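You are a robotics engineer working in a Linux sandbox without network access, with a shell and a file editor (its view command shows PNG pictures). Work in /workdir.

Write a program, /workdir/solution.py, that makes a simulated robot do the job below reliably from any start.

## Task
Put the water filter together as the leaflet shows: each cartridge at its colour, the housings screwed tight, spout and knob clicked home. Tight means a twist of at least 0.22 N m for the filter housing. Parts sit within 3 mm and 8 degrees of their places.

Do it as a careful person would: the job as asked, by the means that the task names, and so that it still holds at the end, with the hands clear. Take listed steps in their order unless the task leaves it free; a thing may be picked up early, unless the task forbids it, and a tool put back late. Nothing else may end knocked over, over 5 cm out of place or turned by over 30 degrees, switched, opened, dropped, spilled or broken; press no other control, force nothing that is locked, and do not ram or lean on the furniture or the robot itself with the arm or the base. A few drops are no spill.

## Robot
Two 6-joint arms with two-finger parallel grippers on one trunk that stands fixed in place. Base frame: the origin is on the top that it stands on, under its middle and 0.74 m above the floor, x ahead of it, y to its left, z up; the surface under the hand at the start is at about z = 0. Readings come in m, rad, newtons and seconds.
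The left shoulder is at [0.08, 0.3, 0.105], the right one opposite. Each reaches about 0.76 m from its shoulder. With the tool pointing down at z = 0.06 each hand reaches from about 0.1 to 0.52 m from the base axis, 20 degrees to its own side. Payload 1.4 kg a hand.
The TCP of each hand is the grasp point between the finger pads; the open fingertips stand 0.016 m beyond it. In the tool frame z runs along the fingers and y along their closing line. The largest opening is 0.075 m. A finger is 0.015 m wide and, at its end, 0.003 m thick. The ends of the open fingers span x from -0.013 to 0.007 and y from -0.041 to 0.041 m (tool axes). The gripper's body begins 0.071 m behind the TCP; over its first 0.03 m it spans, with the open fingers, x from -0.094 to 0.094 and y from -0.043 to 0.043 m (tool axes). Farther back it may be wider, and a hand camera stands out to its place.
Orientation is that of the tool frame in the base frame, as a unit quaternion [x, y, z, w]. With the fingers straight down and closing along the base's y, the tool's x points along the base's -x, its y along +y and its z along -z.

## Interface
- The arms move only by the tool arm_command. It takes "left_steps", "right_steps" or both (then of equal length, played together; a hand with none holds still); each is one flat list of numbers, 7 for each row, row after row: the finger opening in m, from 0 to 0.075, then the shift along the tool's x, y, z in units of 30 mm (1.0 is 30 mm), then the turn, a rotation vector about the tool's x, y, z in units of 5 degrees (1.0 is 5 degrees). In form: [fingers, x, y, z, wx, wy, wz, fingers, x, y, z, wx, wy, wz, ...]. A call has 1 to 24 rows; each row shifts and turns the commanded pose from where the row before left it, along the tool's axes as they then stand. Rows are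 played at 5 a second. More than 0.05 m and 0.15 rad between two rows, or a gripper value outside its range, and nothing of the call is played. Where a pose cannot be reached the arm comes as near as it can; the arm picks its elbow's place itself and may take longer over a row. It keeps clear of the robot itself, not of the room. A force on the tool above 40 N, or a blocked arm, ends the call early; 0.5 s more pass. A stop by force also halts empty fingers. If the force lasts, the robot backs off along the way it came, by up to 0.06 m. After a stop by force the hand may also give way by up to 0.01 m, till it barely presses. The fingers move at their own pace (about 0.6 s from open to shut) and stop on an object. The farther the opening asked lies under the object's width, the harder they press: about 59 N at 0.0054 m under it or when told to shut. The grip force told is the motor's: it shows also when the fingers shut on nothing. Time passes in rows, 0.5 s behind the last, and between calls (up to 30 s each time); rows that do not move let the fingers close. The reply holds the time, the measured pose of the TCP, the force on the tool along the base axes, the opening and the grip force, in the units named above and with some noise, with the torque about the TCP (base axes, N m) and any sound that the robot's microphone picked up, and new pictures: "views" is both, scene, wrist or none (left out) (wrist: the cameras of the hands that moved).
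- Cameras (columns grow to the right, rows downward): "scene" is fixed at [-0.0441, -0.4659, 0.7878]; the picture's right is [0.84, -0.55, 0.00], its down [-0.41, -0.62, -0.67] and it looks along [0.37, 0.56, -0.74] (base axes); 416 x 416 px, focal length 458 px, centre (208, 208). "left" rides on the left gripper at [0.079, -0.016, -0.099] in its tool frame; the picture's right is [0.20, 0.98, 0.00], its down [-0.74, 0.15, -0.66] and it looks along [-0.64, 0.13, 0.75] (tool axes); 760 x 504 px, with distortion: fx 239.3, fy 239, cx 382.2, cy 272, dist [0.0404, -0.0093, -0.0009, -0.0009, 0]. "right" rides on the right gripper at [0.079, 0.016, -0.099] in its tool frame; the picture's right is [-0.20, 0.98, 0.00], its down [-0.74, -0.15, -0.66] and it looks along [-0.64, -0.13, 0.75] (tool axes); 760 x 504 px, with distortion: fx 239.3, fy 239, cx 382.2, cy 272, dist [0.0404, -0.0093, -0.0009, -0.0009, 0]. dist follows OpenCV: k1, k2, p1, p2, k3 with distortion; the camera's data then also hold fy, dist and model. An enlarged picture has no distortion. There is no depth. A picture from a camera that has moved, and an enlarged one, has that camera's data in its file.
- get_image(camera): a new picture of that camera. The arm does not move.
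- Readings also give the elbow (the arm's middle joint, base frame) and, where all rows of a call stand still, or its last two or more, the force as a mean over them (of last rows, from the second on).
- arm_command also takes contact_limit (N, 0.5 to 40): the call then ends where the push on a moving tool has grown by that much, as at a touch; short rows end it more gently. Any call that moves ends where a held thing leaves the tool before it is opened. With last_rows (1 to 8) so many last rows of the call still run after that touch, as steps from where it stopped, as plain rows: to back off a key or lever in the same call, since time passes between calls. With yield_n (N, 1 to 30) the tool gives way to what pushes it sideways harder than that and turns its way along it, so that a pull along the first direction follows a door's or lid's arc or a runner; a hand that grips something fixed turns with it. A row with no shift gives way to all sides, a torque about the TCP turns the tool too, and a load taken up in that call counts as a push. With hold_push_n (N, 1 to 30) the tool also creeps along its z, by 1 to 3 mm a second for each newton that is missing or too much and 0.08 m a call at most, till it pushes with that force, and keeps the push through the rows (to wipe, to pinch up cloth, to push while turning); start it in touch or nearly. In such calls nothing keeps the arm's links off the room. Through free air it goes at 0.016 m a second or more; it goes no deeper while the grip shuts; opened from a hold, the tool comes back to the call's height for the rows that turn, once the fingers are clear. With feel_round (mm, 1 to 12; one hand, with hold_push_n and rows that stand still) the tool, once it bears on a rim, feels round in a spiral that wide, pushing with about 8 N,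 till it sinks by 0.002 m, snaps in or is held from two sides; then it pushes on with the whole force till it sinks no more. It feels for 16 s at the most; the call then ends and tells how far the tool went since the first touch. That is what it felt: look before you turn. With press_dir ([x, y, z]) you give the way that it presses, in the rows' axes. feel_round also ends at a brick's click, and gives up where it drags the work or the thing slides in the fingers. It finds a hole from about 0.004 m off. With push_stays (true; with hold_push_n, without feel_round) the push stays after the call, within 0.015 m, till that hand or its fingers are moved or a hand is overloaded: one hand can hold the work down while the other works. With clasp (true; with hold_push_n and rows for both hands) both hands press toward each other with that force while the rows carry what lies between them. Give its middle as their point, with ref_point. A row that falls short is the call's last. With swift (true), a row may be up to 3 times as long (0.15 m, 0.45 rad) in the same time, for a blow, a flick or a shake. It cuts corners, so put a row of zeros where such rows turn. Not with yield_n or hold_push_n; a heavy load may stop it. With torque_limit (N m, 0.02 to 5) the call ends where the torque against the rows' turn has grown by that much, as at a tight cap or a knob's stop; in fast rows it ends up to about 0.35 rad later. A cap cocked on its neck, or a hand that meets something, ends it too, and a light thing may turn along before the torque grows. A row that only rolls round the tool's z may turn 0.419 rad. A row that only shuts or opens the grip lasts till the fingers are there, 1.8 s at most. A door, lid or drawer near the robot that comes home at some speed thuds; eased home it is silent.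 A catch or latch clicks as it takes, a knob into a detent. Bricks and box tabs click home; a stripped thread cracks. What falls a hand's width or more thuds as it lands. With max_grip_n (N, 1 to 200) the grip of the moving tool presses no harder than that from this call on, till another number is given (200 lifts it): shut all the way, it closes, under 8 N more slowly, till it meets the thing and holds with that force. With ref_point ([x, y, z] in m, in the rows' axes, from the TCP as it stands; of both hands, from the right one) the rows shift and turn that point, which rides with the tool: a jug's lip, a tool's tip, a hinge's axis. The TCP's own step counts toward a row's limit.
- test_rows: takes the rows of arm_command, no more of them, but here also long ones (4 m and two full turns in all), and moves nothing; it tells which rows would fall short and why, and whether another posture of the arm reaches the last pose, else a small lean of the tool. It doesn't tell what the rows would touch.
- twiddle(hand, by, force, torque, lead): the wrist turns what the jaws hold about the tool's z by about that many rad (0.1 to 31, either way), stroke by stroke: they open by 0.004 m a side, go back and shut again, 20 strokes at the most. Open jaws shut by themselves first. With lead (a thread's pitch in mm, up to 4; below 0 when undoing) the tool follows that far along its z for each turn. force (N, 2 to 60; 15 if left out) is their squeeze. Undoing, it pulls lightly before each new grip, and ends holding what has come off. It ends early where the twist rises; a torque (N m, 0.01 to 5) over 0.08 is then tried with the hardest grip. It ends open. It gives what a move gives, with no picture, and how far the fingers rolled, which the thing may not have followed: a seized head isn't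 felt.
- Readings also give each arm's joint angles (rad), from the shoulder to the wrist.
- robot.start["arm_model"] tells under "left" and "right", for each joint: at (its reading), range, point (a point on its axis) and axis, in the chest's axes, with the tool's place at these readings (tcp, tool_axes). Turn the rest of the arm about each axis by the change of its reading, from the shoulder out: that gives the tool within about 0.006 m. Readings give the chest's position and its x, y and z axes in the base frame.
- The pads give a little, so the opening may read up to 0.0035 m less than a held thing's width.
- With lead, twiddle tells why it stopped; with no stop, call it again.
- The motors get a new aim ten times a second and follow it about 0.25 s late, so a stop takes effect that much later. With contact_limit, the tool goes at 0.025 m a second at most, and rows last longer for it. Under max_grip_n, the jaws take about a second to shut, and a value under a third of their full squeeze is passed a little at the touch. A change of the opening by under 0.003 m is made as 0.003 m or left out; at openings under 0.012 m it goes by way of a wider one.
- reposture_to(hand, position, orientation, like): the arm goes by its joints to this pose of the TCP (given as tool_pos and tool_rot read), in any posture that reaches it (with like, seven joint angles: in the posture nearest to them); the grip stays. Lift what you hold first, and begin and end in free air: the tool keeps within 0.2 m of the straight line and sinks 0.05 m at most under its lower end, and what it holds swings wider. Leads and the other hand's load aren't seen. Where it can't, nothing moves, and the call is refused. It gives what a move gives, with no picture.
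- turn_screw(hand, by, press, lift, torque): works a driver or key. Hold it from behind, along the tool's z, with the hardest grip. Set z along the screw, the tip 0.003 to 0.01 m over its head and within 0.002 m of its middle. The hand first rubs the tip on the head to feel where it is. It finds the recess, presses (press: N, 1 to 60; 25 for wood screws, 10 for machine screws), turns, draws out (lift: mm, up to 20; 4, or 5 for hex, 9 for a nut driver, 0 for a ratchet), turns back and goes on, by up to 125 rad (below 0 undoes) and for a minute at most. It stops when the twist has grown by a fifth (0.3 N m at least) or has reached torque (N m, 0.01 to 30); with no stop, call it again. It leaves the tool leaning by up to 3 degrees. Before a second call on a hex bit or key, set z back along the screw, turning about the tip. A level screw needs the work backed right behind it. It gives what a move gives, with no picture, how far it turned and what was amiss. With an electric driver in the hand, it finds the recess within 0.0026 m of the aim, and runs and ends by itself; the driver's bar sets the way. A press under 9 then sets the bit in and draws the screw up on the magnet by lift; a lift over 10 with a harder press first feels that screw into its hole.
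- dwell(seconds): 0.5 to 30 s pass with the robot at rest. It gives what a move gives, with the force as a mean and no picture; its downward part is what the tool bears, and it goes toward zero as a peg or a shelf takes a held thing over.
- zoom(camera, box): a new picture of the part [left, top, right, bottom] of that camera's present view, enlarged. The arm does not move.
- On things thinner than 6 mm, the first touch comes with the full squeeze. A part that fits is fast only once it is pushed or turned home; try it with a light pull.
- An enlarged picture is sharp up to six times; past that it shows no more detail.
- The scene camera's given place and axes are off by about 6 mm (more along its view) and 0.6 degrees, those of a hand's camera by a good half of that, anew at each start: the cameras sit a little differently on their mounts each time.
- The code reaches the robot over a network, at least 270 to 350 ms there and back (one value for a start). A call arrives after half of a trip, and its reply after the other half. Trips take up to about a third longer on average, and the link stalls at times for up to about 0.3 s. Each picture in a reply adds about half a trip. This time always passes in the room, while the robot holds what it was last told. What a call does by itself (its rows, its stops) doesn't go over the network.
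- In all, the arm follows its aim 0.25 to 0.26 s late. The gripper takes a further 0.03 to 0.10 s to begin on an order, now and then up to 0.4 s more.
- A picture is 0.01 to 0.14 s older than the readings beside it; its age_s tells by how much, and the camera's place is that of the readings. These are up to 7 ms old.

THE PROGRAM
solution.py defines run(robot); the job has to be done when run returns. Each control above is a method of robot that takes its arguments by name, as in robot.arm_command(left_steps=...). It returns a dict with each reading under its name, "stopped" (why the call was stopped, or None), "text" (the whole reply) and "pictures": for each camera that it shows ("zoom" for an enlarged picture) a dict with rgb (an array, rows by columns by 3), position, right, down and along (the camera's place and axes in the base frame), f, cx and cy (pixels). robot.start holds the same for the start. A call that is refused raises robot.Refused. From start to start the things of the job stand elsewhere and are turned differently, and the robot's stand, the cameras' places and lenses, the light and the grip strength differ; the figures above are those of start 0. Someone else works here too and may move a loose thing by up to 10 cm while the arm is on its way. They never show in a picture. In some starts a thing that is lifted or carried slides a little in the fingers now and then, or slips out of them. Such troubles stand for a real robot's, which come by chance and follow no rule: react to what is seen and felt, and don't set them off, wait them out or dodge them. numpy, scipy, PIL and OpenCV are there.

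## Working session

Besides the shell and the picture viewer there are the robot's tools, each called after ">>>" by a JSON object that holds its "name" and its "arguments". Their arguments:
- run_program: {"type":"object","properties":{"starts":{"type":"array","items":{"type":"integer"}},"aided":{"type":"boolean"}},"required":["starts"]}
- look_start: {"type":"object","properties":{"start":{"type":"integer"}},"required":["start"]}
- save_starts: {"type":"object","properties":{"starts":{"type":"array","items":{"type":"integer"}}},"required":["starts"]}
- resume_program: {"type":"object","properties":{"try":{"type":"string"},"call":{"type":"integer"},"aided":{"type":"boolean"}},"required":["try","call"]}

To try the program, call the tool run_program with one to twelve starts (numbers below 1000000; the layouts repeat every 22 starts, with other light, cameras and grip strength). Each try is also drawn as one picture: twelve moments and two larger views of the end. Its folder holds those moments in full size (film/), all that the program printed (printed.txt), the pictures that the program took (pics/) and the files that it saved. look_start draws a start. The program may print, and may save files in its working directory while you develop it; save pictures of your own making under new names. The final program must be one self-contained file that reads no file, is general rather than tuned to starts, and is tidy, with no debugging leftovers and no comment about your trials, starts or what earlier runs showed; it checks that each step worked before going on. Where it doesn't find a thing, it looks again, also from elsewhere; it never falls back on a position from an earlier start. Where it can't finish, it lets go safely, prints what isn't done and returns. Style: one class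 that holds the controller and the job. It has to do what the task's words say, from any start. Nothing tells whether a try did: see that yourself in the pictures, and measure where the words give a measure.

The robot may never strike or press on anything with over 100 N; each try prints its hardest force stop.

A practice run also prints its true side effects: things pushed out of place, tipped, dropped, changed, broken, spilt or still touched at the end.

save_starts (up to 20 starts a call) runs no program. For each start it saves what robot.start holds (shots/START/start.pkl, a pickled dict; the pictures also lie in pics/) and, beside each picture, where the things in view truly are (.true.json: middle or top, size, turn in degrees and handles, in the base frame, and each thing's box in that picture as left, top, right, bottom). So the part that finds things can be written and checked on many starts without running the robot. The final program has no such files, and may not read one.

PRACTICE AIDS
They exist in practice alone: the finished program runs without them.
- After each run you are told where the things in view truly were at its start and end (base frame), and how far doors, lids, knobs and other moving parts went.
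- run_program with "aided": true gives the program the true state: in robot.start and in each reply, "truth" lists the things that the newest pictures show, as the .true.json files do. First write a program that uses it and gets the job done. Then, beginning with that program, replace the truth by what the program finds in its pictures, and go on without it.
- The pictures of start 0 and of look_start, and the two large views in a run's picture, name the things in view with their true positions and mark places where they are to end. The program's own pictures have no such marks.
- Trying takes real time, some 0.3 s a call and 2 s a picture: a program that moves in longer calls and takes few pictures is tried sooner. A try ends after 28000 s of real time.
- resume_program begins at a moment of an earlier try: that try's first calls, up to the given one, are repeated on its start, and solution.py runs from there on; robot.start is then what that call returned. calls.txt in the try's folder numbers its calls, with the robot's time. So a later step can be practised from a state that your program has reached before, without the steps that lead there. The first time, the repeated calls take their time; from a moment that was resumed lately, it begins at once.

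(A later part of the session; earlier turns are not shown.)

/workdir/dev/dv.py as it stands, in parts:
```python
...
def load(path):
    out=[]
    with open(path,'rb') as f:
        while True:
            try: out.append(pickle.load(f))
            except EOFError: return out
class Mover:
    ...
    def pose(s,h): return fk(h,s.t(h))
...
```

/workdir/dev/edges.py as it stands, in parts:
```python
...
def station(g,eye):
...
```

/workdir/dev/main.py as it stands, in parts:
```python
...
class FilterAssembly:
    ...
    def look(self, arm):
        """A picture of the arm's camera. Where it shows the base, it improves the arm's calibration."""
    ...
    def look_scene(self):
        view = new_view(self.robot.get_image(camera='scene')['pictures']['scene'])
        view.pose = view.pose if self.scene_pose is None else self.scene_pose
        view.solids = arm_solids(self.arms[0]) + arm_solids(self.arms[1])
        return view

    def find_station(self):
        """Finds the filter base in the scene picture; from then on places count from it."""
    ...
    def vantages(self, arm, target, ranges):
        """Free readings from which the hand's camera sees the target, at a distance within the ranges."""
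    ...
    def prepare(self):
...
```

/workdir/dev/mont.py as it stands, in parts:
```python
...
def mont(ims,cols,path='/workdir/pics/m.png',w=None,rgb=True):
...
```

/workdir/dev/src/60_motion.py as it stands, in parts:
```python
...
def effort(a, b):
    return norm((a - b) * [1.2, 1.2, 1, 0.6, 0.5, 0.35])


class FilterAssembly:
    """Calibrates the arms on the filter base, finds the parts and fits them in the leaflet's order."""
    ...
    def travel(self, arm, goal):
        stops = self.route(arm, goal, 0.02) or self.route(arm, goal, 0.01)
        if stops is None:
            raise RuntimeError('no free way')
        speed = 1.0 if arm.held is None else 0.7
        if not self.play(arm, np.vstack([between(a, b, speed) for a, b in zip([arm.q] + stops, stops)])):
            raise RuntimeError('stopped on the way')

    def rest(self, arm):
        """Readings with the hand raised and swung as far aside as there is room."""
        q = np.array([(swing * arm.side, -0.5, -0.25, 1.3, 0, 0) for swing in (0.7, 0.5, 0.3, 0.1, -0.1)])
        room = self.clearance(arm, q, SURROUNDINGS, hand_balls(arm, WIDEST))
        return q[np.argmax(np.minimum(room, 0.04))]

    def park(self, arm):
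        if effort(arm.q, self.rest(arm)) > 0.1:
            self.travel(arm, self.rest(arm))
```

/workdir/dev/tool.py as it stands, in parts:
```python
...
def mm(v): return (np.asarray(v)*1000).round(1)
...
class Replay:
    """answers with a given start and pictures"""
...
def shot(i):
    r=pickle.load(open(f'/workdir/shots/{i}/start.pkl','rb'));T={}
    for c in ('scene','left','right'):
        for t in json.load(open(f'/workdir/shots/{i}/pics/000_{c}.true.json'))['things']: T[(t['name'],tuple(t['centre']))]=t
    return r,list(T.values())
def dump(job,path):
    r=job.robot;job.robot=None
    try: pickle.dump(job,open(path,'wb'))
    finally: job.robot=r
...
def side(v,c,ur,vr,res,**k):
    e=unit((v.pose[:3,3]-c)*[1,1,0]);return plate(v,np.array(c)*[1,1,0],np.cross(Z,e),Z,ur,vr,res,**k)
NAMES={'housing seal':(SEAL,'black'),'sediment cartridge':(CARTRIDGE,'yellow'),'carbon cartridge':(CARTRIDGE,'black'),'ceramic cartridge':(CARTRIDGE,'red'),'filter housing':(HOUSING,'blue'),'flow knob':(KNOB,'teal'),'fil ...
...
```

View /workdir/pics/m.png

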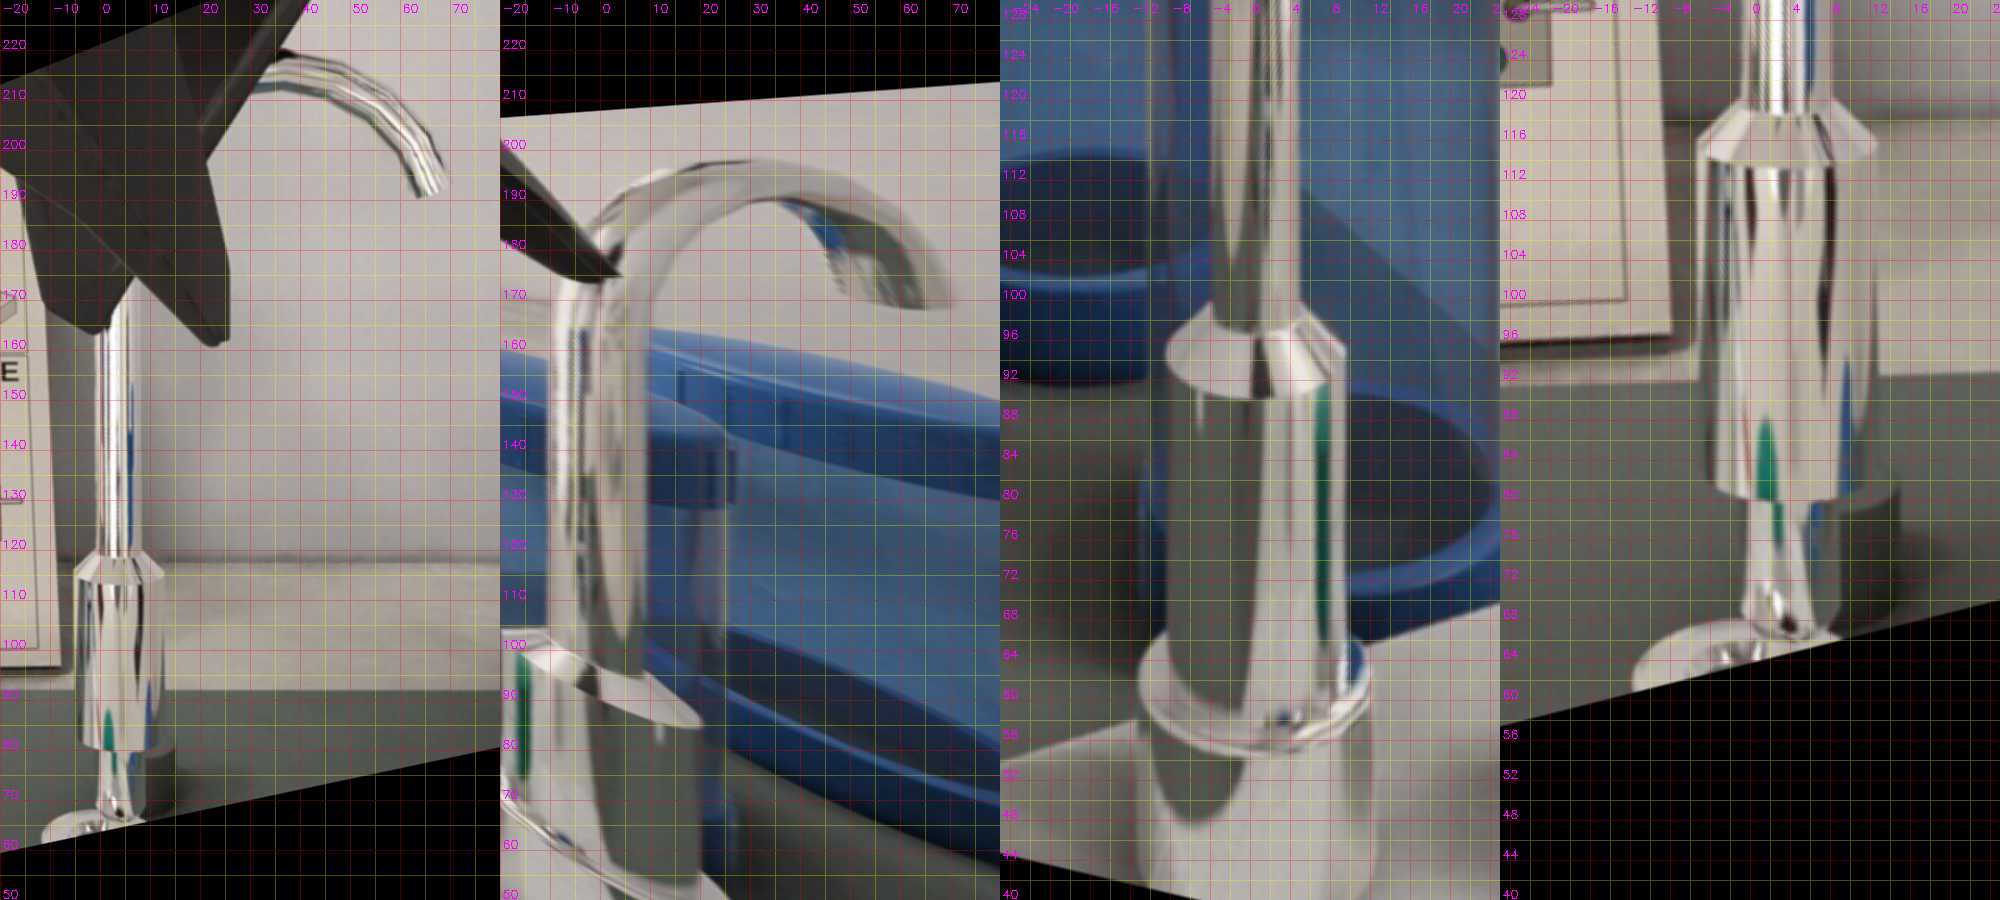

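```bash
cd /workdir/dev; cat > /tmp/p.py <<'E'
import sys; sys.path.insert(0,'/workdir/dev')
from ex import *
V=pickle.load(open('/workdir/runs/026_start8/views.pkl','rb'))
W=pickle.load(open('/workdir/runs/025_start8/views.pkl','rb'))
C=pickle.load(open('/workdir/runs/016_start8/views.pkl','rb'))
ims=[]
ims.append(side(V[4][4],STEM,(-20,20),(35,90),.06,step=2))
ims.append(side(W[3][4],STEM,(-20,20),(35,90),.06,step=2))
ims.append(side(W[1][4],NECKS[1],(-36,36),(35,180),.15,step=5,gain=1.4))
ims.append(side(V[4][4],(-.035,-.225,0),(-36,36),(-5,140),.15,step=5,gain=1.4))
mont(ims,4,path='/workdir/pics/m.png',w=500)
E
python3 /tmp/p.py
```

```text
(no output)
```

View /workdir/pics/m.png

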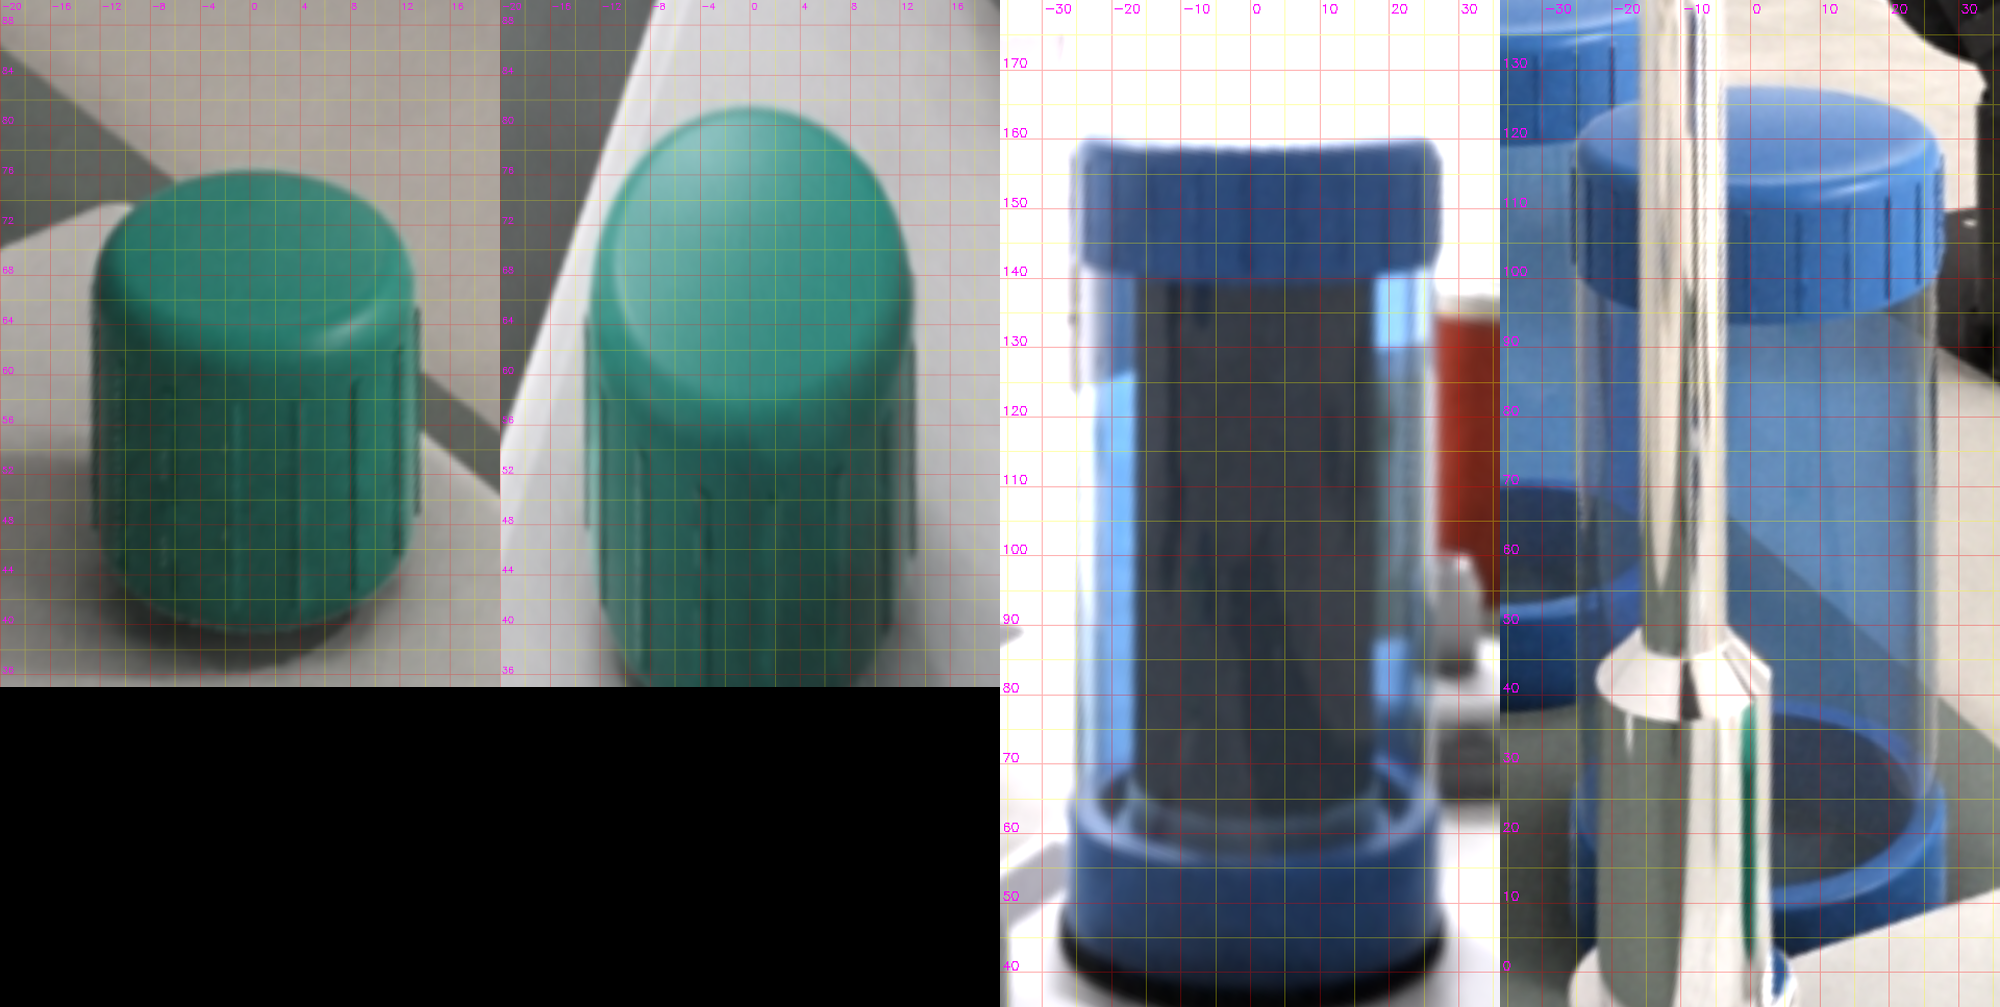

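```bash
cd /workdir/dev; cat > /tmp/p.py <<'E'
import sys; sys.path.insert(0,'/workdir/dev')
from ex import *
for i in range(20):
    r,T=shot(i);b=[t for t in T if t['name']=='water filter base'][0]['centre']
    print(i,b[:2],[(t['name'].split()[-1][:4],*np.rint(mm(np.array(t['centre'])-[b[0],b[1],0])).astype(int).tolist(),t['tilt'],int(t['yaw'])) for t in T if t['name'] in NAMES and (t['tilt']>5 or 'knob' in t['name'])], len([t for t in T if t['name'] in NAMES]))
E
python3 /tmp/p.py; du -sh /workdir/runs; df -h /workdir | tail -1; rm -f /workdir/dev/views*.pkl
cat >> ex.py <<'E'
def slim(views):
    return [Record(**{**vars(v),'image':np.clip(v.image+.5,0,255).astype(np.uint8),'arm':None if v.arm is None else Record(name=v.arm.name)}) for v in views]
def fat(views):
    for v in views: v.image=v.image.astype(np.float32)
    return views
E
cd ..; cat > solution.py <<'E'
import sys; sys.path.insert(0,'/workdir/dev')
from ex import *
def run(robot):
    j=FilterAssembly(robot);views=j.prepare()
    extra=[j.look_scene()]+[j.look(a) for a in j.arms]
    for a in j.arms:
        for target in ((-0.06,0.3*a.side,0.03),(0.1,0.22*a.side,0.03)):
            q=j.vantages(a,np.array(target),(0.25,0.38))
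            if len(q): j.travel(a,q[np.argmin(effort(q,a.q))]);extra.append(j.look(a))
        j.park(a)
    print([v.fit.good for v in views+extra[1:]])
    dump(j,'job.pkl');pickle.dump((slim(views),slim(extra)),open('views.pkl','wb'))
E
```

```text
0 [0.28, 0.095] [('hous', -13, -358, 37, 89, -166), ('knob', 194, -30, 21, 0, 41)] 11
1 [0.28, 0.045] [('hous', -59, -214, 37, 90, 86), ('hous', -63, -351, 37, 91, 172), ('hous', 133, -314, 37, 90, 91), ('knob', 193, -146, 21, 0, 45)] 11
2 [0.23, 0.095] [('hous', -63, -217, 37, 90, 122), ('hous', -35, -345, 37, 90, 127), ('knob', 201, -94, 21, 0, -86)] 11
3 [0.28, 0.095] [('hous', -79, -227, 37, 90, 108), ('hous', -55, -361, 37, 102, -131), ('hous', 77, -268, 37, 90, 130), ('knob', 171, -119, 21, 0, -132)] 11
4 [0.28, 0.145] [('hous', -29, -351, 37, 90, -173), ('hous', 23, -247, 37, 90, 175), ('knob', 100, -71, 21, 0, -29)] 10
5 [0.23, 0.195] [('hous', -72, -308, 37, 90, -122), ('knob', 215, -127, 21, 0, -177)] 10
6 [0.28, 0.045] [('hous', -44, -355, 37, 90, 157), ('hous', 83, -335, 37, 90, -57), ('knob', 134, -54, 21, 0, -177)] 11
7 [0.28, 0.145] [('hous', 10, -367, 36, 81, -28), ('hous', 45, -253, 37, 90, -164), ('knob', 171, -60, 21, 0, -22)] 11
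8 [0.28, 0.095] [('knob', 221, -26, 21, 0, 6)] 11
9 [0.28, 0.145] [('cart', 11, 414, 17, 90, -179), ('hous', -18, -325, 37, 90, -97), ('hous', 106, -278, 37, 90, -14), ('knob', 168, -56, 21, 0, -81)] 11
10 [0.28, 0.145] [('hous', -29, -280, 37, 90, 111), ('knob', 204, -116, 21, 0, -72)] 11
11 [0.28, 0.145] [('hous', -107, -261, 35, 82, -118), ('hous', -151, -340, 27, 90, -179), ('knob', 97, -88, 21, 0, -107)] 11
12 [0.28, 0.145] [('cart', -136, 191, 17, 90, 94), ('hous', -48, -213, 37, 90, 80), ('hous', -101, -303, 35, 100, -180), ('hous', 76, -261, 37, 90, 102), ('knob', 175, -54, 21, 0, 148)] 10
13 [0.28, 0.095] [('cart', -164, 329, 18, 90, -102), ('hous', -34, -250, 37, 90, -142), ('hous', -80, -350, 37, 90, 56), ('hous', 76, -326, 37, 90, -82), ('knob', 172, -50, 21, 0, 38)] 11
14 [0.28, 0.045] [('hous', -111, -300, 34, 98, -130), ('hous', 22, -240, 37, 90, 144), ('knob', 229, -114, 21, 0, 180)] 10
15 [0.23, 0.045] [('cart', -63, 428, 17, 90, 176), ('hous', -41, -357, 37, 89, -176), ('knob', 200, -23, 21, 0, 12)] 11
16 [0.23, 0.195] [('hous', -80, -310, 37, 90, 146), ('hous', 91, -291, 37, 90, 168), ('knob', 208, -30, 21, 0, -78)] 11
17 [0.28, 0.145] [('hous', 0, -348, 37, 89, 160), ('hous', 46, -258, 37, 90, -93), ('knob', 93, -73, 21, 0, -93)] 11
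18 [0.28, 0.145] [('hous', -77, -215, 37, 90, 157), ('hous', -8, -352, 37, 90, -134), ('knob', 211, -137, 21, 0, -31)] 11
19 [0.28, 0.045] [('hous', -86, -218, 37, 89, 157), ('hous', -60, -341, 37, 90, 37), ('hous', 82, -274, 37, 90, 69), ('knob', 151, -50, 21, 0, 21)] 11
2.3G	/workdir/runs
/dev/vda        252G  4.2G   77G   6% /
```

>>> {"name": "run_program", "arguments": {"starts": [23,25,27,31,33,34,35,37,40,41]}}

```text
start 23: the program ran to its end; ended at 122 s after 47 calls; force stops 0; side effects: none; picture: runs/027_start23/film.png
truly, at the start (base frame, m): housing seal middle [0.415, 0.24, 0.021], turned -90.0 degrees; sediment cartridge middle [0.254, 0.248, 0.055], turned 47.0 degrees; housing seal middle [0.415, 0.148, 0.021], turned -90.0 degrees; carbon cartridge middle [0.301, 0.327, 0.055], turned -11.0 degrees; housing seal middle [0.415, 0.056, 0.021], turned -90.0 degrees; ceramic cartridge middle [0.223, 0.36, 0.055], turned 135.0 degrees; filter housing middle [0.221, -0.169, 0.037], turned 86.0 degrees; filter housing middle [0.217, -0.306, 0.037], turned 172.0 degrees; filter housing middle [0.413, -0.269, 0.037], turned 91.0 degrees; filter spout middle [0.43, -0.148, 0.087], turned -90.0 degrees; flow knob middle [0.473, -0.101, 0.021], turned 45.0 degrees; grey filter board middle [0.355, 0.045, 0.014], turned -90.0 degrees; water filter base middle [0.28, 0.045, 0.046], turned -90.0 degrees; leaflet middle [0.639, 0.047, 0.133], turned -92.0 degrees
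truly, at the end (base frame, m): housing seal middle [0.415, 0.24, 0.021], turned -90.0 degrees; sediment cartridge middle [0.254, 0.248, 0.055], turned 47.0 degrees; housing seal middle [0.415, 0.148, 0.021], turned -90.0 degrees; carbon cartridge middle [0.301, 0.327, 0.055], turned -11.0 degrees; housing seal middle [0.415, 0.056, 0.021], turned -90.0 degrees; ceramic cartridge middle [0.223, 0.36, 0.055], turned 135.0 degrees; filter housing middle [0.221, -0.169, 0.037], turned 86.0 degrees; filter housing middle [0.217, -0.306, 0.037], turned 172.0 degrees; filter housing middle [0.413, -0.269, 0.037], turned 91.0 degrees; filter spout middle [0.43, -0.148, 0.087], turned -90.0 degrees; flow knob middle [0.473, -0.101, 0.021], turned 45.0 degrees
[242, 223, 247, 220, 220, 251, 244, 249, 234, 227, 234, 259, 255, 249, 0, 0, 37, 19]

start 25: the program ran to its end; ended at 129 s after 49 calls; force stops 0; side effects: none; picture: runs/027_start25/film.png
truly, at the start (base frame, m): housing seal middle [0.415, 0.29, 0.021], turned -90.0 degrees; sediment cartridge middle [0.221, 0.319, 0.055], turned 154.0 degrees; housing seal middle [0.415, 0.198, 0.021], turned -90.0 degrees; carbon cartridge middle [0.377, 0.379, 0.055], turned -114.0 degrees; housing seal middle [0.415, 0.106, 0.021], turned -90.0 degrees; ceramic cartridge middle [0.23, 0.434, 0.055], turned 65.0 degrees; filter housing middle [0.201, -0.132, 0.037], turned 108.0 degrees; filter housing middle [0.225, -0.266, 0.037], turned -131.0 degrees; filter housing middle [0.357, -0.173, 0.037], turned 130.0 degrees; filter spout middle [0.43, -0.098, 0.087], turned -90.0 degrees; flow knob middle [0.451, -0.024, 0.021], turned -132.0 degrees; grey filter board middle [0.355, 0.095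, 0.014], turned -90.0 degrees; water filter base middle [0.28, 0.095, 0.046], turned -90.0 degrees; leaflet middle [0.638, 0.079, 0.133], turned -90.0 degrees
truly, at the end (base frame, m): housing seal middle [0.415, 0.29, 0.021], turned -90.0 degrees; sediment cartridge middle [0.221, 0.319, 0.055], turned 154.0 degrees; housing seal middle [0.415, 0.198, 0.021], turned -90.0 degrees; carbon cartridge middle [0.377, 0.379, 0.055], turned -114.0 degrees; housing seal middle [0.415, 0.106, 0.021], turned -90.0 degrees; ceramic cartridge middle [0.23, 0.434, 0.055], turned 65.0 degrees; filter housing middle [0.201, -0.132, 0.037], turned 108.0 degrees; filter housing middle [0.357, -0.173, 0.037], turned 130.0 degrees; filter spout middle [0.43, -0.098, 0.087], turned -90.0 degrees; flow knob middle [0.451, -0.024, 0.021], turned -132.0 degrees
[221, 230, 262, 195, 239, 256, 250, 239, 239, 243, 239, 244, 250, 241, 0, 0, 36, 29]

start 27: the program crashed; ended at 22 s after 7 calls; force stops 0; side effects: none; picture: runs/027_start27/film.png
truly, at the start (base frame, m): housing seal middle [0.365, 0.39, 0.021], turned -90.0 degrees; sediment cartridge middle [0.225, 0.403, 0.055], turned -118.0 degrees; housing seal middle [0.365, 0.298, 0.021], turned -90.0 degrees; carbon cartridge middle [0.28, 0.47, 0.055], turned -90.0 degrees; housing seal middle [0.365, 0.206, 0.021], turned -90.0 degrees; filter housing middle [0.195, -0.03, 0.066], turned -90.0 degrees; filter housing middle [0.158, -0.113, 0.037], turned -122.0 degrees; filter housing middle [0.29, -0.075, 0.066], turned -90.0 degrees; filter spout middle [0.38, 0.002, 0.087], turned -90.0 degrees; flow knob middle [0.445, 0.068, 0.021], turned -177.0 degrees; grey filter board middle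 [0.305, 0.195, 0.014], turned -90.0 degrees; leaflet middle [0.59, 0.216, 0.133], turned -89.0 degrees; water filter base middle [0.23, 0.195, 0.046], turned -90.0 degrees
truly, at the end (base frame, m): housing seal middle [0.365, 0.39, 0.021], turned -90.0 degrees; sediment cartridge middle [0.225, 0.403, 0.055], turned -118.0 degrees; housing seal middle [0.365, 0.298, 0.021], turned -90.0 degrees; carbon cartridge middle [0.28, 0.47, 0.055], turned -90.0 degrees; housing seal middle [0.365, 0.206, 0.021], turned -90.0 degrees; ceramic cartridge middle [0.265, 0.542, 0.055], turned 143.0 degrees; filter housing middle [0.195, -0.03, 0.066], turned -90.0 degrees; filter housing middle [0.158, -0.113, 0.037], turned -122.0 degrees; filter housing middle [0.29, -0.075, 0.066], turned -90.0 degrees; filter spout middle [0.38, 0.002, 0.087], turned -90.0 degrees; flow knob middle [0.445, 0.068, 0.021], turned -177.0 degrees; water filter base middle [0.23, 0.195, 0.046], turned -90.0 degrees; grey filter board middle [0.305, 0.195, 0.014], turned -90.0 degrees; leaflet middle [0.59, 0.216, 0.133], turned -89.0 degrees
Traceback (most recent call last):
  File "solution.py", line 4, in run
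    j=FilterAssembly(robot);views=j.prepare()
                                  ~~~~~~~~~^^
  File "/workdir/dev/main.py", line 967, in prepare
    views += self.calibrate_arm(arm)
             ~~~~~~~~~~~~~~~~~~^^^^^
  File "/workdir/dev/main.py", line 951, in calibrate_arm
    raise RuntimeError(f'the {arm.name} camera could not be calibrated')
RuntimeError: the left camera could not be calibrated

start 31: the program ran to its end; ended at 140 s after 54 calls; force stops 0; side effects: none; picture: runs/027_start31/film.png
truly, at the start (base frame, m): housing seal middle [0.415, 0.34, 0.021], turned -90.0 degrees; sediment cartridge middle [0.275, 0.401, 0.055], turned -128.0 degrees; housing seal middle [0.415, 0.248, 0.021], turned -90.0 degrees; carbon cartridge middle [0.379, 0.46, 0.055], turned 152.0 degrees; housing seal middle [0.415, 0.156, 0.021], turned -90.0 degrees; ceramic cartridge middle [0.291, 0.559, 0.017], turned -179.0 degrees; filter housing middle [0.245, -0.08, 0.066], turned -90.0 degrees; filter housing middle [0.262, -0.18, 0.037], turned -97.0 degrees; filter housing middle [0.386, -0.133, 0.037], turned -14.0 degrees; filter spout middle [0.43, -0.048, 0.087], turned -90.0 degrees; flow knob middle [0.448, 0.089, 0.021], turned -81.0 degrees; water filter base middle [0.28, 0.145, 0.046], turned -90.0 degrees; grey filter board middle [0.355, 0.145, 0.014], turned -90.0 degrees
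truly, at the end (base frame, m): housing seal middle [0.415, 0.34, 0.021], turned -90.0 degrees; sediment cartridge middle [0.275, 0.401, 0.055], turned -128.0 degrees; housing seal middle [0.415, 0.248, 0.021], turned -90.0 degrees; carbon cartridge middle [0.379, 0.46, 0.055], turned 152.0 degrees; housing seal middle [0.415, 0.156, 0.021], turned -90.0 degrees; ceramic cartridge middle [0.291, 0.559, 0.017], turned -179.0 degrees; filter housing middle [0.245, -0.08, 0.066], turned -90.0 degrees; filter housing middle [0.262, -0.18, 0.037], turned -97.0 degrees; filter housing middle [0.386, -0.133, 0.037], turned -14.0 degrees; filter spout middle [0.43, -0.048, 0.087], turned -90.0 degrees; flow knob middle [0.448, 0.089, 0.021], turned -81.0 degrees
[200, 233, 249, 201, 174, 248, 245, 238, 243, 243, 240, 233, 236, 242, 0, 0, 24, 72, 214, 246]

start 33: the program ran to its end; ended at 125 s after 51 calls; force stops 0; side effects: none; picture: runs/027_start33/film.png
truly, at the start (base frame, m): housing seal middle [0.415, 0.34, 0.021], turned -90.0 degrees; sediment cartridge middle [0.311, 0.371, 0.055], turned 77.0 degrees; housing seal middle [0.415, 0.248, 0.021], turned -90.0 degrees; carbon cartridge middle [0.343, 0.438, 0.055], turned 135.0 degrees; housing seal middle [0.415, 0.156, 0.021], turned -90.0 degrees; ceramic cartridge middle [0.234, 0.458, 0.055], turned -99.0 degrees; filter housing middle [0.173, -0.116, 0.035], turned -118.0 degrees; filter housing middle [0.129, -0.195, 0.027], turned -179.0 degrees; filter housing middle [0.34, -0.125, 0.066], turned -90.0 degrees; filter spout middle [0.43, -0.048, 0.087], turned -90.0 degrees; flow knob middle [0.377, 0.057, 0.021], turned -107.0 degrees; grey filter board middle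 [0.355, 0.145, 0.014], turned -90.0 degrees; water filter base middle [0.28, 0.145, 0.046], turned -90.0 degrees; leaflet middle [0.653, 0.121, 0.133], turned -90.0 degrees
truly, at the end (base frame, m): housing seal middle [0.415, 0.34, 0.021], turned -90.0 degrees; sediment cartridge middle [0.311, 0.371, 0.055], turned 77.0 degrees; housing seal middle [0.415, 0.248, 0.021], turned -90.0 degrees; carbon cartridge middle [0.343, 0.438, 0.055], turned 135.0 degrees; ceramic cartridge middle [0.234, 0.458, 0.055], turned -99.0 degrees; filter housing middle [0.173, -0.116, 0.035], turned -118.0 degrees; filter housing middle [0.129, -0.195, 0.027], turned -179.0 degrees; filter housing middle [0.34, -0.125, 0.066], turned -90.0 degrees; water filter base middle [0.28, 0.145, 0.046], turned -90.0 degrees
[251, 256, 249, 222, 260, 267, 233, 243, 239, 235, 246, 257, 258, 253, 0, 0, 26, 34, 70, 39]

start 34: the program ran to its end; ended at 133 s after 52 calls; force stops 0; side effects: none; picture: runs/027_start34/film.png
truly, at the start (base frame, m): housing seal middle [0.415, 0.34, 0.021], turned -90.0 degrees; sediment cartridge middle [0.144, 0.336, 0.017], turned 94.0 degrees; housing seal middle [0.415, 0.248, 0.021], turned -90.0 degrees; carbon cartridge middle [0.367, 0.422, 0.055], turned 69.0 degrees; housing seal middle [0.415, 0.156, 0.021], turned -90.0 degrees; ceramic cartridge middle [0.221, 0.489, 0.055], turned 137.0 degrees; filter housing middle [0.232, -0.068, 0.037], turned 80.0 degrees; filter housing middle [0.179, -0.158, 0.035], turned -180.0 degrees; filter housing middle [0.356, -0.116, 0.037], turned 102.0 degrees; filter spout middle [0.43, -0.048, 0.087], turned -90.0 degrees; flow knob middle [0.455, 0.091, 0.021],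 turned 148.0 degrees; grey filter board middle [0.355, 0.145, 0.014], turned -90.0 degrees; water filter base middle [0.28, 0.145, 0.046], turned -90.0 degrees; leaflet middle [0.641, 0.206, 0.133], turned -92.0 degrees
truly, at the end (base frame, m): housing seal middle [0.415, 0.34, 0.021], turned -90.0 degrees; sediment cartridge middle [0.144, 0.336, 0.017], turned 94.0 degrees; housing seal middle [0.415, 0.248, 0.021], turned -90.0 degrees; carbon cartridge middle [0.367, 0.422, 0.055], turned 69.0 degrees; housing seal middle [0.415, 0.156, 0.021], turned -90.0 degrees; ceramic cartridge middle [0.221, 0.489, 0.055], turned 137.0 degrees; filter housing middle [0.179, -0.158, 0.035], turned -180.0 degrees; flow knob middle [0.455, 0.091, 0.021], turned 148.0 degrees
[253, 248, 201, 220, 245, 255, 224, 242, 242, 239, 241, 255, 238, 242, 0, 0, 30, 42, 55, 31]

start 35: the program ran to its end; ended at 126 s after 49 calls; force stops 0; side effects: none; picture: runs/027_start35/film.png
truly, at the start (base frame, m): housing seal middle [0.415, 0.29, 0.021], turned -90.0 degrees; sediment cartridge middle [0.265, 0.32, 0.055], turned 105.0 degrees; housing seal middle [0.415, 0.198, 0.021], turned -90.0 degrees; carbon cartridge middle [0.33, 0.37, 0.055], turned -90.0 degrees; housing seal middle [0.415, 0.106, 0.021], turned -90.0 degrees; ceramic cartridge middle [0.116, 0.424, 0.018], turned -102.0 degrees; filter housing middle [0.246, -0.155, 0.037], turned -142.0 degrees; filter housing middle [0.2, -0.255, 0.037], turned 56.0 degrees; filter housing middle [0.356, -0.231, 0.037], turned -82.0 degrees; filter spout middle [0.43, -0.098, 0.087], turned -90.0 degrees; flow knob middle [0.452, 0.045, 0.021], turned 38.0 degrees; grey filter board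 middle [0.355, 0.095, 0.014], turned -90.0 degrees; water filter base middle [0.28, 0.095, 0.046], turned -90.0 degrees; leaflet middle [0.649, 0.095, 0.133], turned -90.0 degrees
truly, at the end (base frame, m): housing seal middle [0.415, 0.29, 0.021], turned -90.0 degrees; sediment cartridge middle [0.265, 0.32, 0.055], turned 105.0 degrees; housing seal middle [0.415, 0.198, 0.021], turned -90.0 degrees; carbon cartridge middle [0.33, 0.37, 0.055], turned -90.0 degrees; housing seal middle [0.415, 0.106, 0.021], turned -90.0 degrees; ceramic cartridge middle [0.116, 0.424, 0.018], turned -102.0 degrees; filter housing middle [0.2, -0.255, 0.037], turned 56.0 degrees; filter housing middle [0.356, -0.231, 0.037], turned -82.0 degrees; filter spout middle [0.43, -0.098, 0.087], turned -90.0 degrees; flow knob middle [0.452, 0.045, 0.021], turned 38.0 degrees
[236, 260, 252, 242, 238, 268, 265, 239, 245, 235, 250, 243, 274, 230, 0, 0, 59, 31]

start 37: the program ran to its end; ended at 123 s after 46 calls; force stops 0; side effects: none; picture: runs/027_start37/film.png
truly, at the start (base frame, m): housing seal middle [0.365, 0.24, 0.021], turned -90.0 degrees; sediment cartridge middle [0.173, 0.278, 0.055], turned -78.0 degrees; housing seal middle [0.365, 0.148, 0.021], turned -90.0 degrees; carbon cartridge middle [0.291, 0.294, 0.055], turned 112.0 degrees; housing seal middle [0.365, 0.056, 0.021], turned -90.0 degrees; filter housing middle [0.195, -0.18, 0.066], turned -90.0 degrees; filter housing middle [0.189, -0.312, 0.037], turned -176.0 degrees; filter housing middle [0.301, -0.234, 0.066], turned -99.0 degrees; filter spout middle [0.38, -0.149, 0.087], turned -90.0 degrees; flow knob middle [0.43, 0.022, 0.021], turned 12.0 degrees;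 grey filter board middle [0.305, 0.045, 0.014], turned -90.0 degrees; water filter base middle [0.23, 0.045, 0.046], turned -90.0 degrees; leaflet middle [0.584, 0.022, 0.133], turned -90.0 degrees
truly, at the end (base frame, m): housing seal middle [0.365, 0.24, 0.021], turned -90.0 degrees; sediment cartridge middle [0.173, 0.278, 0.055], turned -78.0 degrees; housing seal middle [0.365, 0.148, 0.021], turned -90.0 degrees; carbon cartridge middle [0.291, 0.294, 0.055], turned 112.0 degrees; ceramic cartridge middle [0.167, 0.473, 0.017], turned 176.0 degrees; filter housing middle [0.195, -0.18, 0.066], turned -90.0 degrees; filter housing middle [0.189, -0.312, 0.037], turned -176.0 degrees; filter housing middle [0.301, -0.234, 0.066], turned -99.0 degrees; filter spout middle [0.38, -0.149, 0.087], turned -90.0 degrees
[228, 230, 232, 212, 228, 248, 197, 227, 206, 255, 234, 207, 245, 243, 0, 0, 42, 24]

start 40: the program ran to its end; ended at 139 s after 54 calls; force stops 0; side effects: none; picture: runs/027_start40/film.png
truly, at the start (base frame, m): housing seal middle [0.415, 0.34, 0.021], turned -90.0 degrees; sediment cartridge middle [0.265, 0.411, 0.055], turned 110.0 degrees; housing seal middle [0.415, 0.248, 0.021], turned -90.0 degrees; carbon cartridge middle [0.397, 0.434, 0.055], turned -70.0 degrees; housing seal middle [0.415, 0.156, 0.021], turned -90.0 degrees; ceramic cartridge middle [0.231, 0.486, 0.055], turned 165.0 degrees; filter housing middle [0.203, -0.07, 0.037], turned 157.0 degrees; filter housing middle [0.272, -0.207, 0.037], turned -134.0 degrees; filter housing middle [0.34, -0.125, 0.066], turned -90.0 degrees; filter spout middle [0.43, -0.049, 0.087], turned -90.0 degrees; flow knob middle [0.491, 0.008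, 0.021], turned -31.0 degrees; grey filter board middle [0.355, 0.145, 0.014], turned -90.0 degrees; water filter base middle [0.28, 0.145, 0.046], turned -90.0 degrees; leaflet middle [0.649, 0.145, 0.133], turned -90.0 degrees
truly, at the end (base frame, m): housing seal middle [0.415, 0.34, 0.021], turned -90.0 degrees; sediment cartridge middle [0.265, 0.411, 0.055], turned 110.0 degrees; housing seal middle [0.415, 0.248, 0.021], turned -90.0 degrees; carbon cartridge middle [0.397, 0.434, 0.055], turned -70.0 degrees; housing seal middle [0.415, 0.156, 0.021], turned -90.0 degrees; ceramic cartridge middle [0.231, 0.486, 0.055], turned 165.0 degrees; filter housing middle [0.081, -0.024, 0.027], turned -19.0 degrees; filter housing middle [0.272, -0.207, 0.037], turned -134.0 degrees; filter housing middle [0.34, -0.125, 0.066], turned -90.0 degrees; filter spout middle [0.43, -0.049, 0.087], turned -90.0 degrees; flow knob middle [0.491, 0.008, 0.021], turned -31.0 degrees; water filter base middle [0.28, 0.145, 0.046], turned -90.0 degrees
[241, 256, 249, 216, 229, 262, 267, 240, 237, 240, 245, 243, 246, 222, 0, 0, 25, 52, 253, 248]

start 41: the program ran to its end; ended at 121 s after 47 calls; force stops 0; side effects: none; picture: runs/027_start41/film.png
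truly, at the start (base frame, m): housing seal middle [0.415, 0.24, 0.021], turned -90.0 degrees; sediment cartridge middle [0.202, 0.246, 0.055], turned 82.0 degrees; housing seal middle [0.415, 0.148, 0.021], turned -90.0 degrees; carbon cartridge middle [0.278, 0.317, 0.055], turned 41.0 degrees; housing seal middle [0.415, 0.056, 0.021], turned -90.0 degrees; ceramic cartridge middle [0.208, 0.36, 0.055], turned 4.0 degrees; filter housing middle [0.194, -0.173, 0.037], turned 157.0 degrees; filter housing middle [0.22, -0.296, 0.037], turned 37.0 degrees; filter housing middle [0.362, -0.229, 0.037], turned 69.0 degrees; filter spout middle [0.43, -0.148, 0.087], turned -90.0 degrees; flow knob middle [0.431, -0.005, 0.021], turned 21.0 degrees; grey filter board middle [0.355, 0.045, 0.014], turned -90.0 degrees; water filter base middle [0.28, 0.045, 0.046], turned -90.0 degrees; leaflet middle [0.644, 0.076, 0.133], turned -93.0 degrees
truly, at the end (base frame, m): housing seal middle [0.415, 0.24, 0.021], turned -90.0 degrees; sediment cartridge middle [0.202, 0.246, 0.055], turned 82.0 degrees; housing seal middle [0.415, 0.148, 0.021], turned -90.0 degrees; carbon cartridge middle [0.278, 0.317, 0.055], turned 41.0 degrees; ceramic cartridge middle [0.208, 0.36, 0.055], turned 4.0 degrees; filter housing middle [0.194, -0.173, 0.037], turned 157.0 degrees; filter housing middle [0.22, -0.296, 0.037], turned 37.0 degrees; filter housing middle [0.362, -0.229, 0.037], turned 69.0 degrees; filter spout middle [0.43, -0.148, 0.087], turned -90.0 degrees; flow knob middle [0.431, -0.005, 0.021], turned 21.0 degrees
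[244, 227, 239, 206, 195, 234, 248, 253, 187, 232, 244, 239, 252, 239, 0, 0, 41, 26]
```

```bash
ls /workdir/runs | tail -12
```

```text
025_start8
026_start8
027_start23
027_start25
027_start27
027_start31
027_start33
027_start34
027_start35
027_start37
027_start40
027_start41
```

View /workdir/runs/027_start40/film.png

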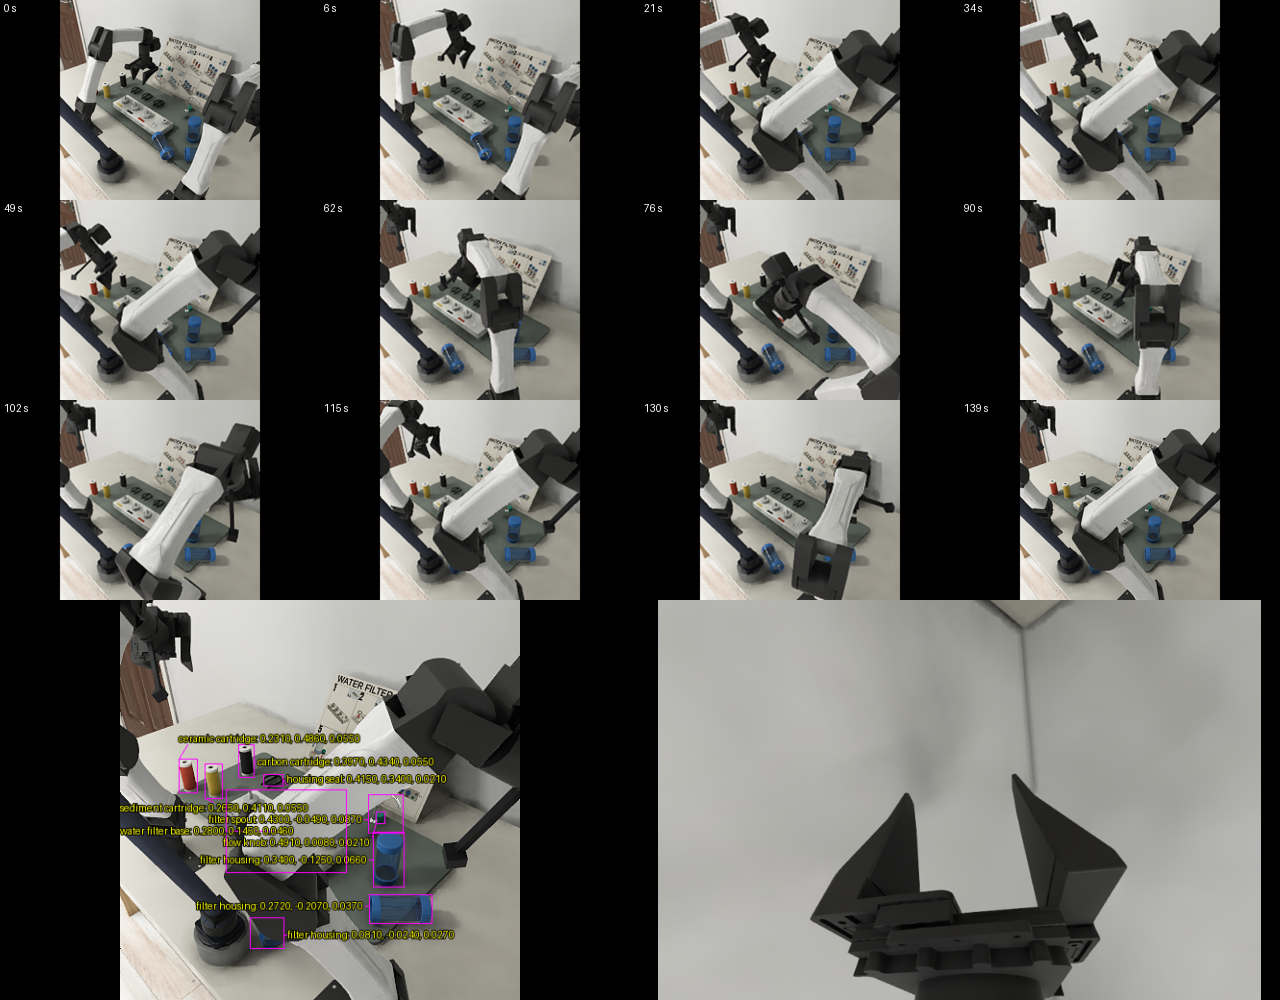

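```bash
cd /workdir/dev; cat ../runs/027_start27/calls.txt; ls ../runs/027_start27/pics ../runs/027_start40; cat > /tmp/p.py <<'E'
import sys; sys.path.insert(0,'/workdir/dev')
from ex import *
r,T=shot(5);j=FilterAssembly(Replay(r));print(j.find_station(),j.station[:3,3]);j.unsurveyed=[box((0.05, 0, 0.085), (0.25, 0.6, 0.085))]
L,R=j.arms
for a in j.arms: a.q=j.rest(a);print(a.q)
for a in j.arms:
  for k in range(3): print(len(j.vantages(a,BASE.pose[:3,3]+0.03*a.side*Y,(0.24,0.48))))
E
python3 /tmp/p.py
```

```text
1 0.4 s get_image
2 6.1 s arm_command
3 9.7 s arm_command
4 12.6 s arm_command
5 15.8 s arm_command
6 20.9 s arm_command
7 21.2 s get_image
../runs/027_start27/pics:
000_left.json
000_left.png
000_right.json
000_right.png
000_scene.json
000_scene.png
001_scene.json
001_scene.png
010_left.json
010_left.png

../runs/027_start40:
calls.txt
film
film.png
job.pkl
pics
printed.txt
solution.py
views.pkl
True [ 0.2242  0.1956 -0.    ]
[ 0.7  -0.5  -0.25  1.3   0.    0.  ]
[-0.3  -0.5  -0.25  1.3   0.    0.  ]
0
1
1
73
81
73
```

```bash
cd /workdir/dev; cat > /tmp/p.py <<'E'
import sys; sys.path.insert(0,'/workdir/dev')
from ex import *
ims=[]
for s in (23,25,31,33,34,35,37,40,41):
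    a,b=pickle.load(open(f'/workdir/runs/027_start{s}/views.pkl','rb'))
    ims+=[a[1].image[:330],a[9].image[:330]]
mont(ims,3,path='/workdir/pics/m.png',w=660)
E
python3 /tmp/p.py
```

```text
(no output)
```

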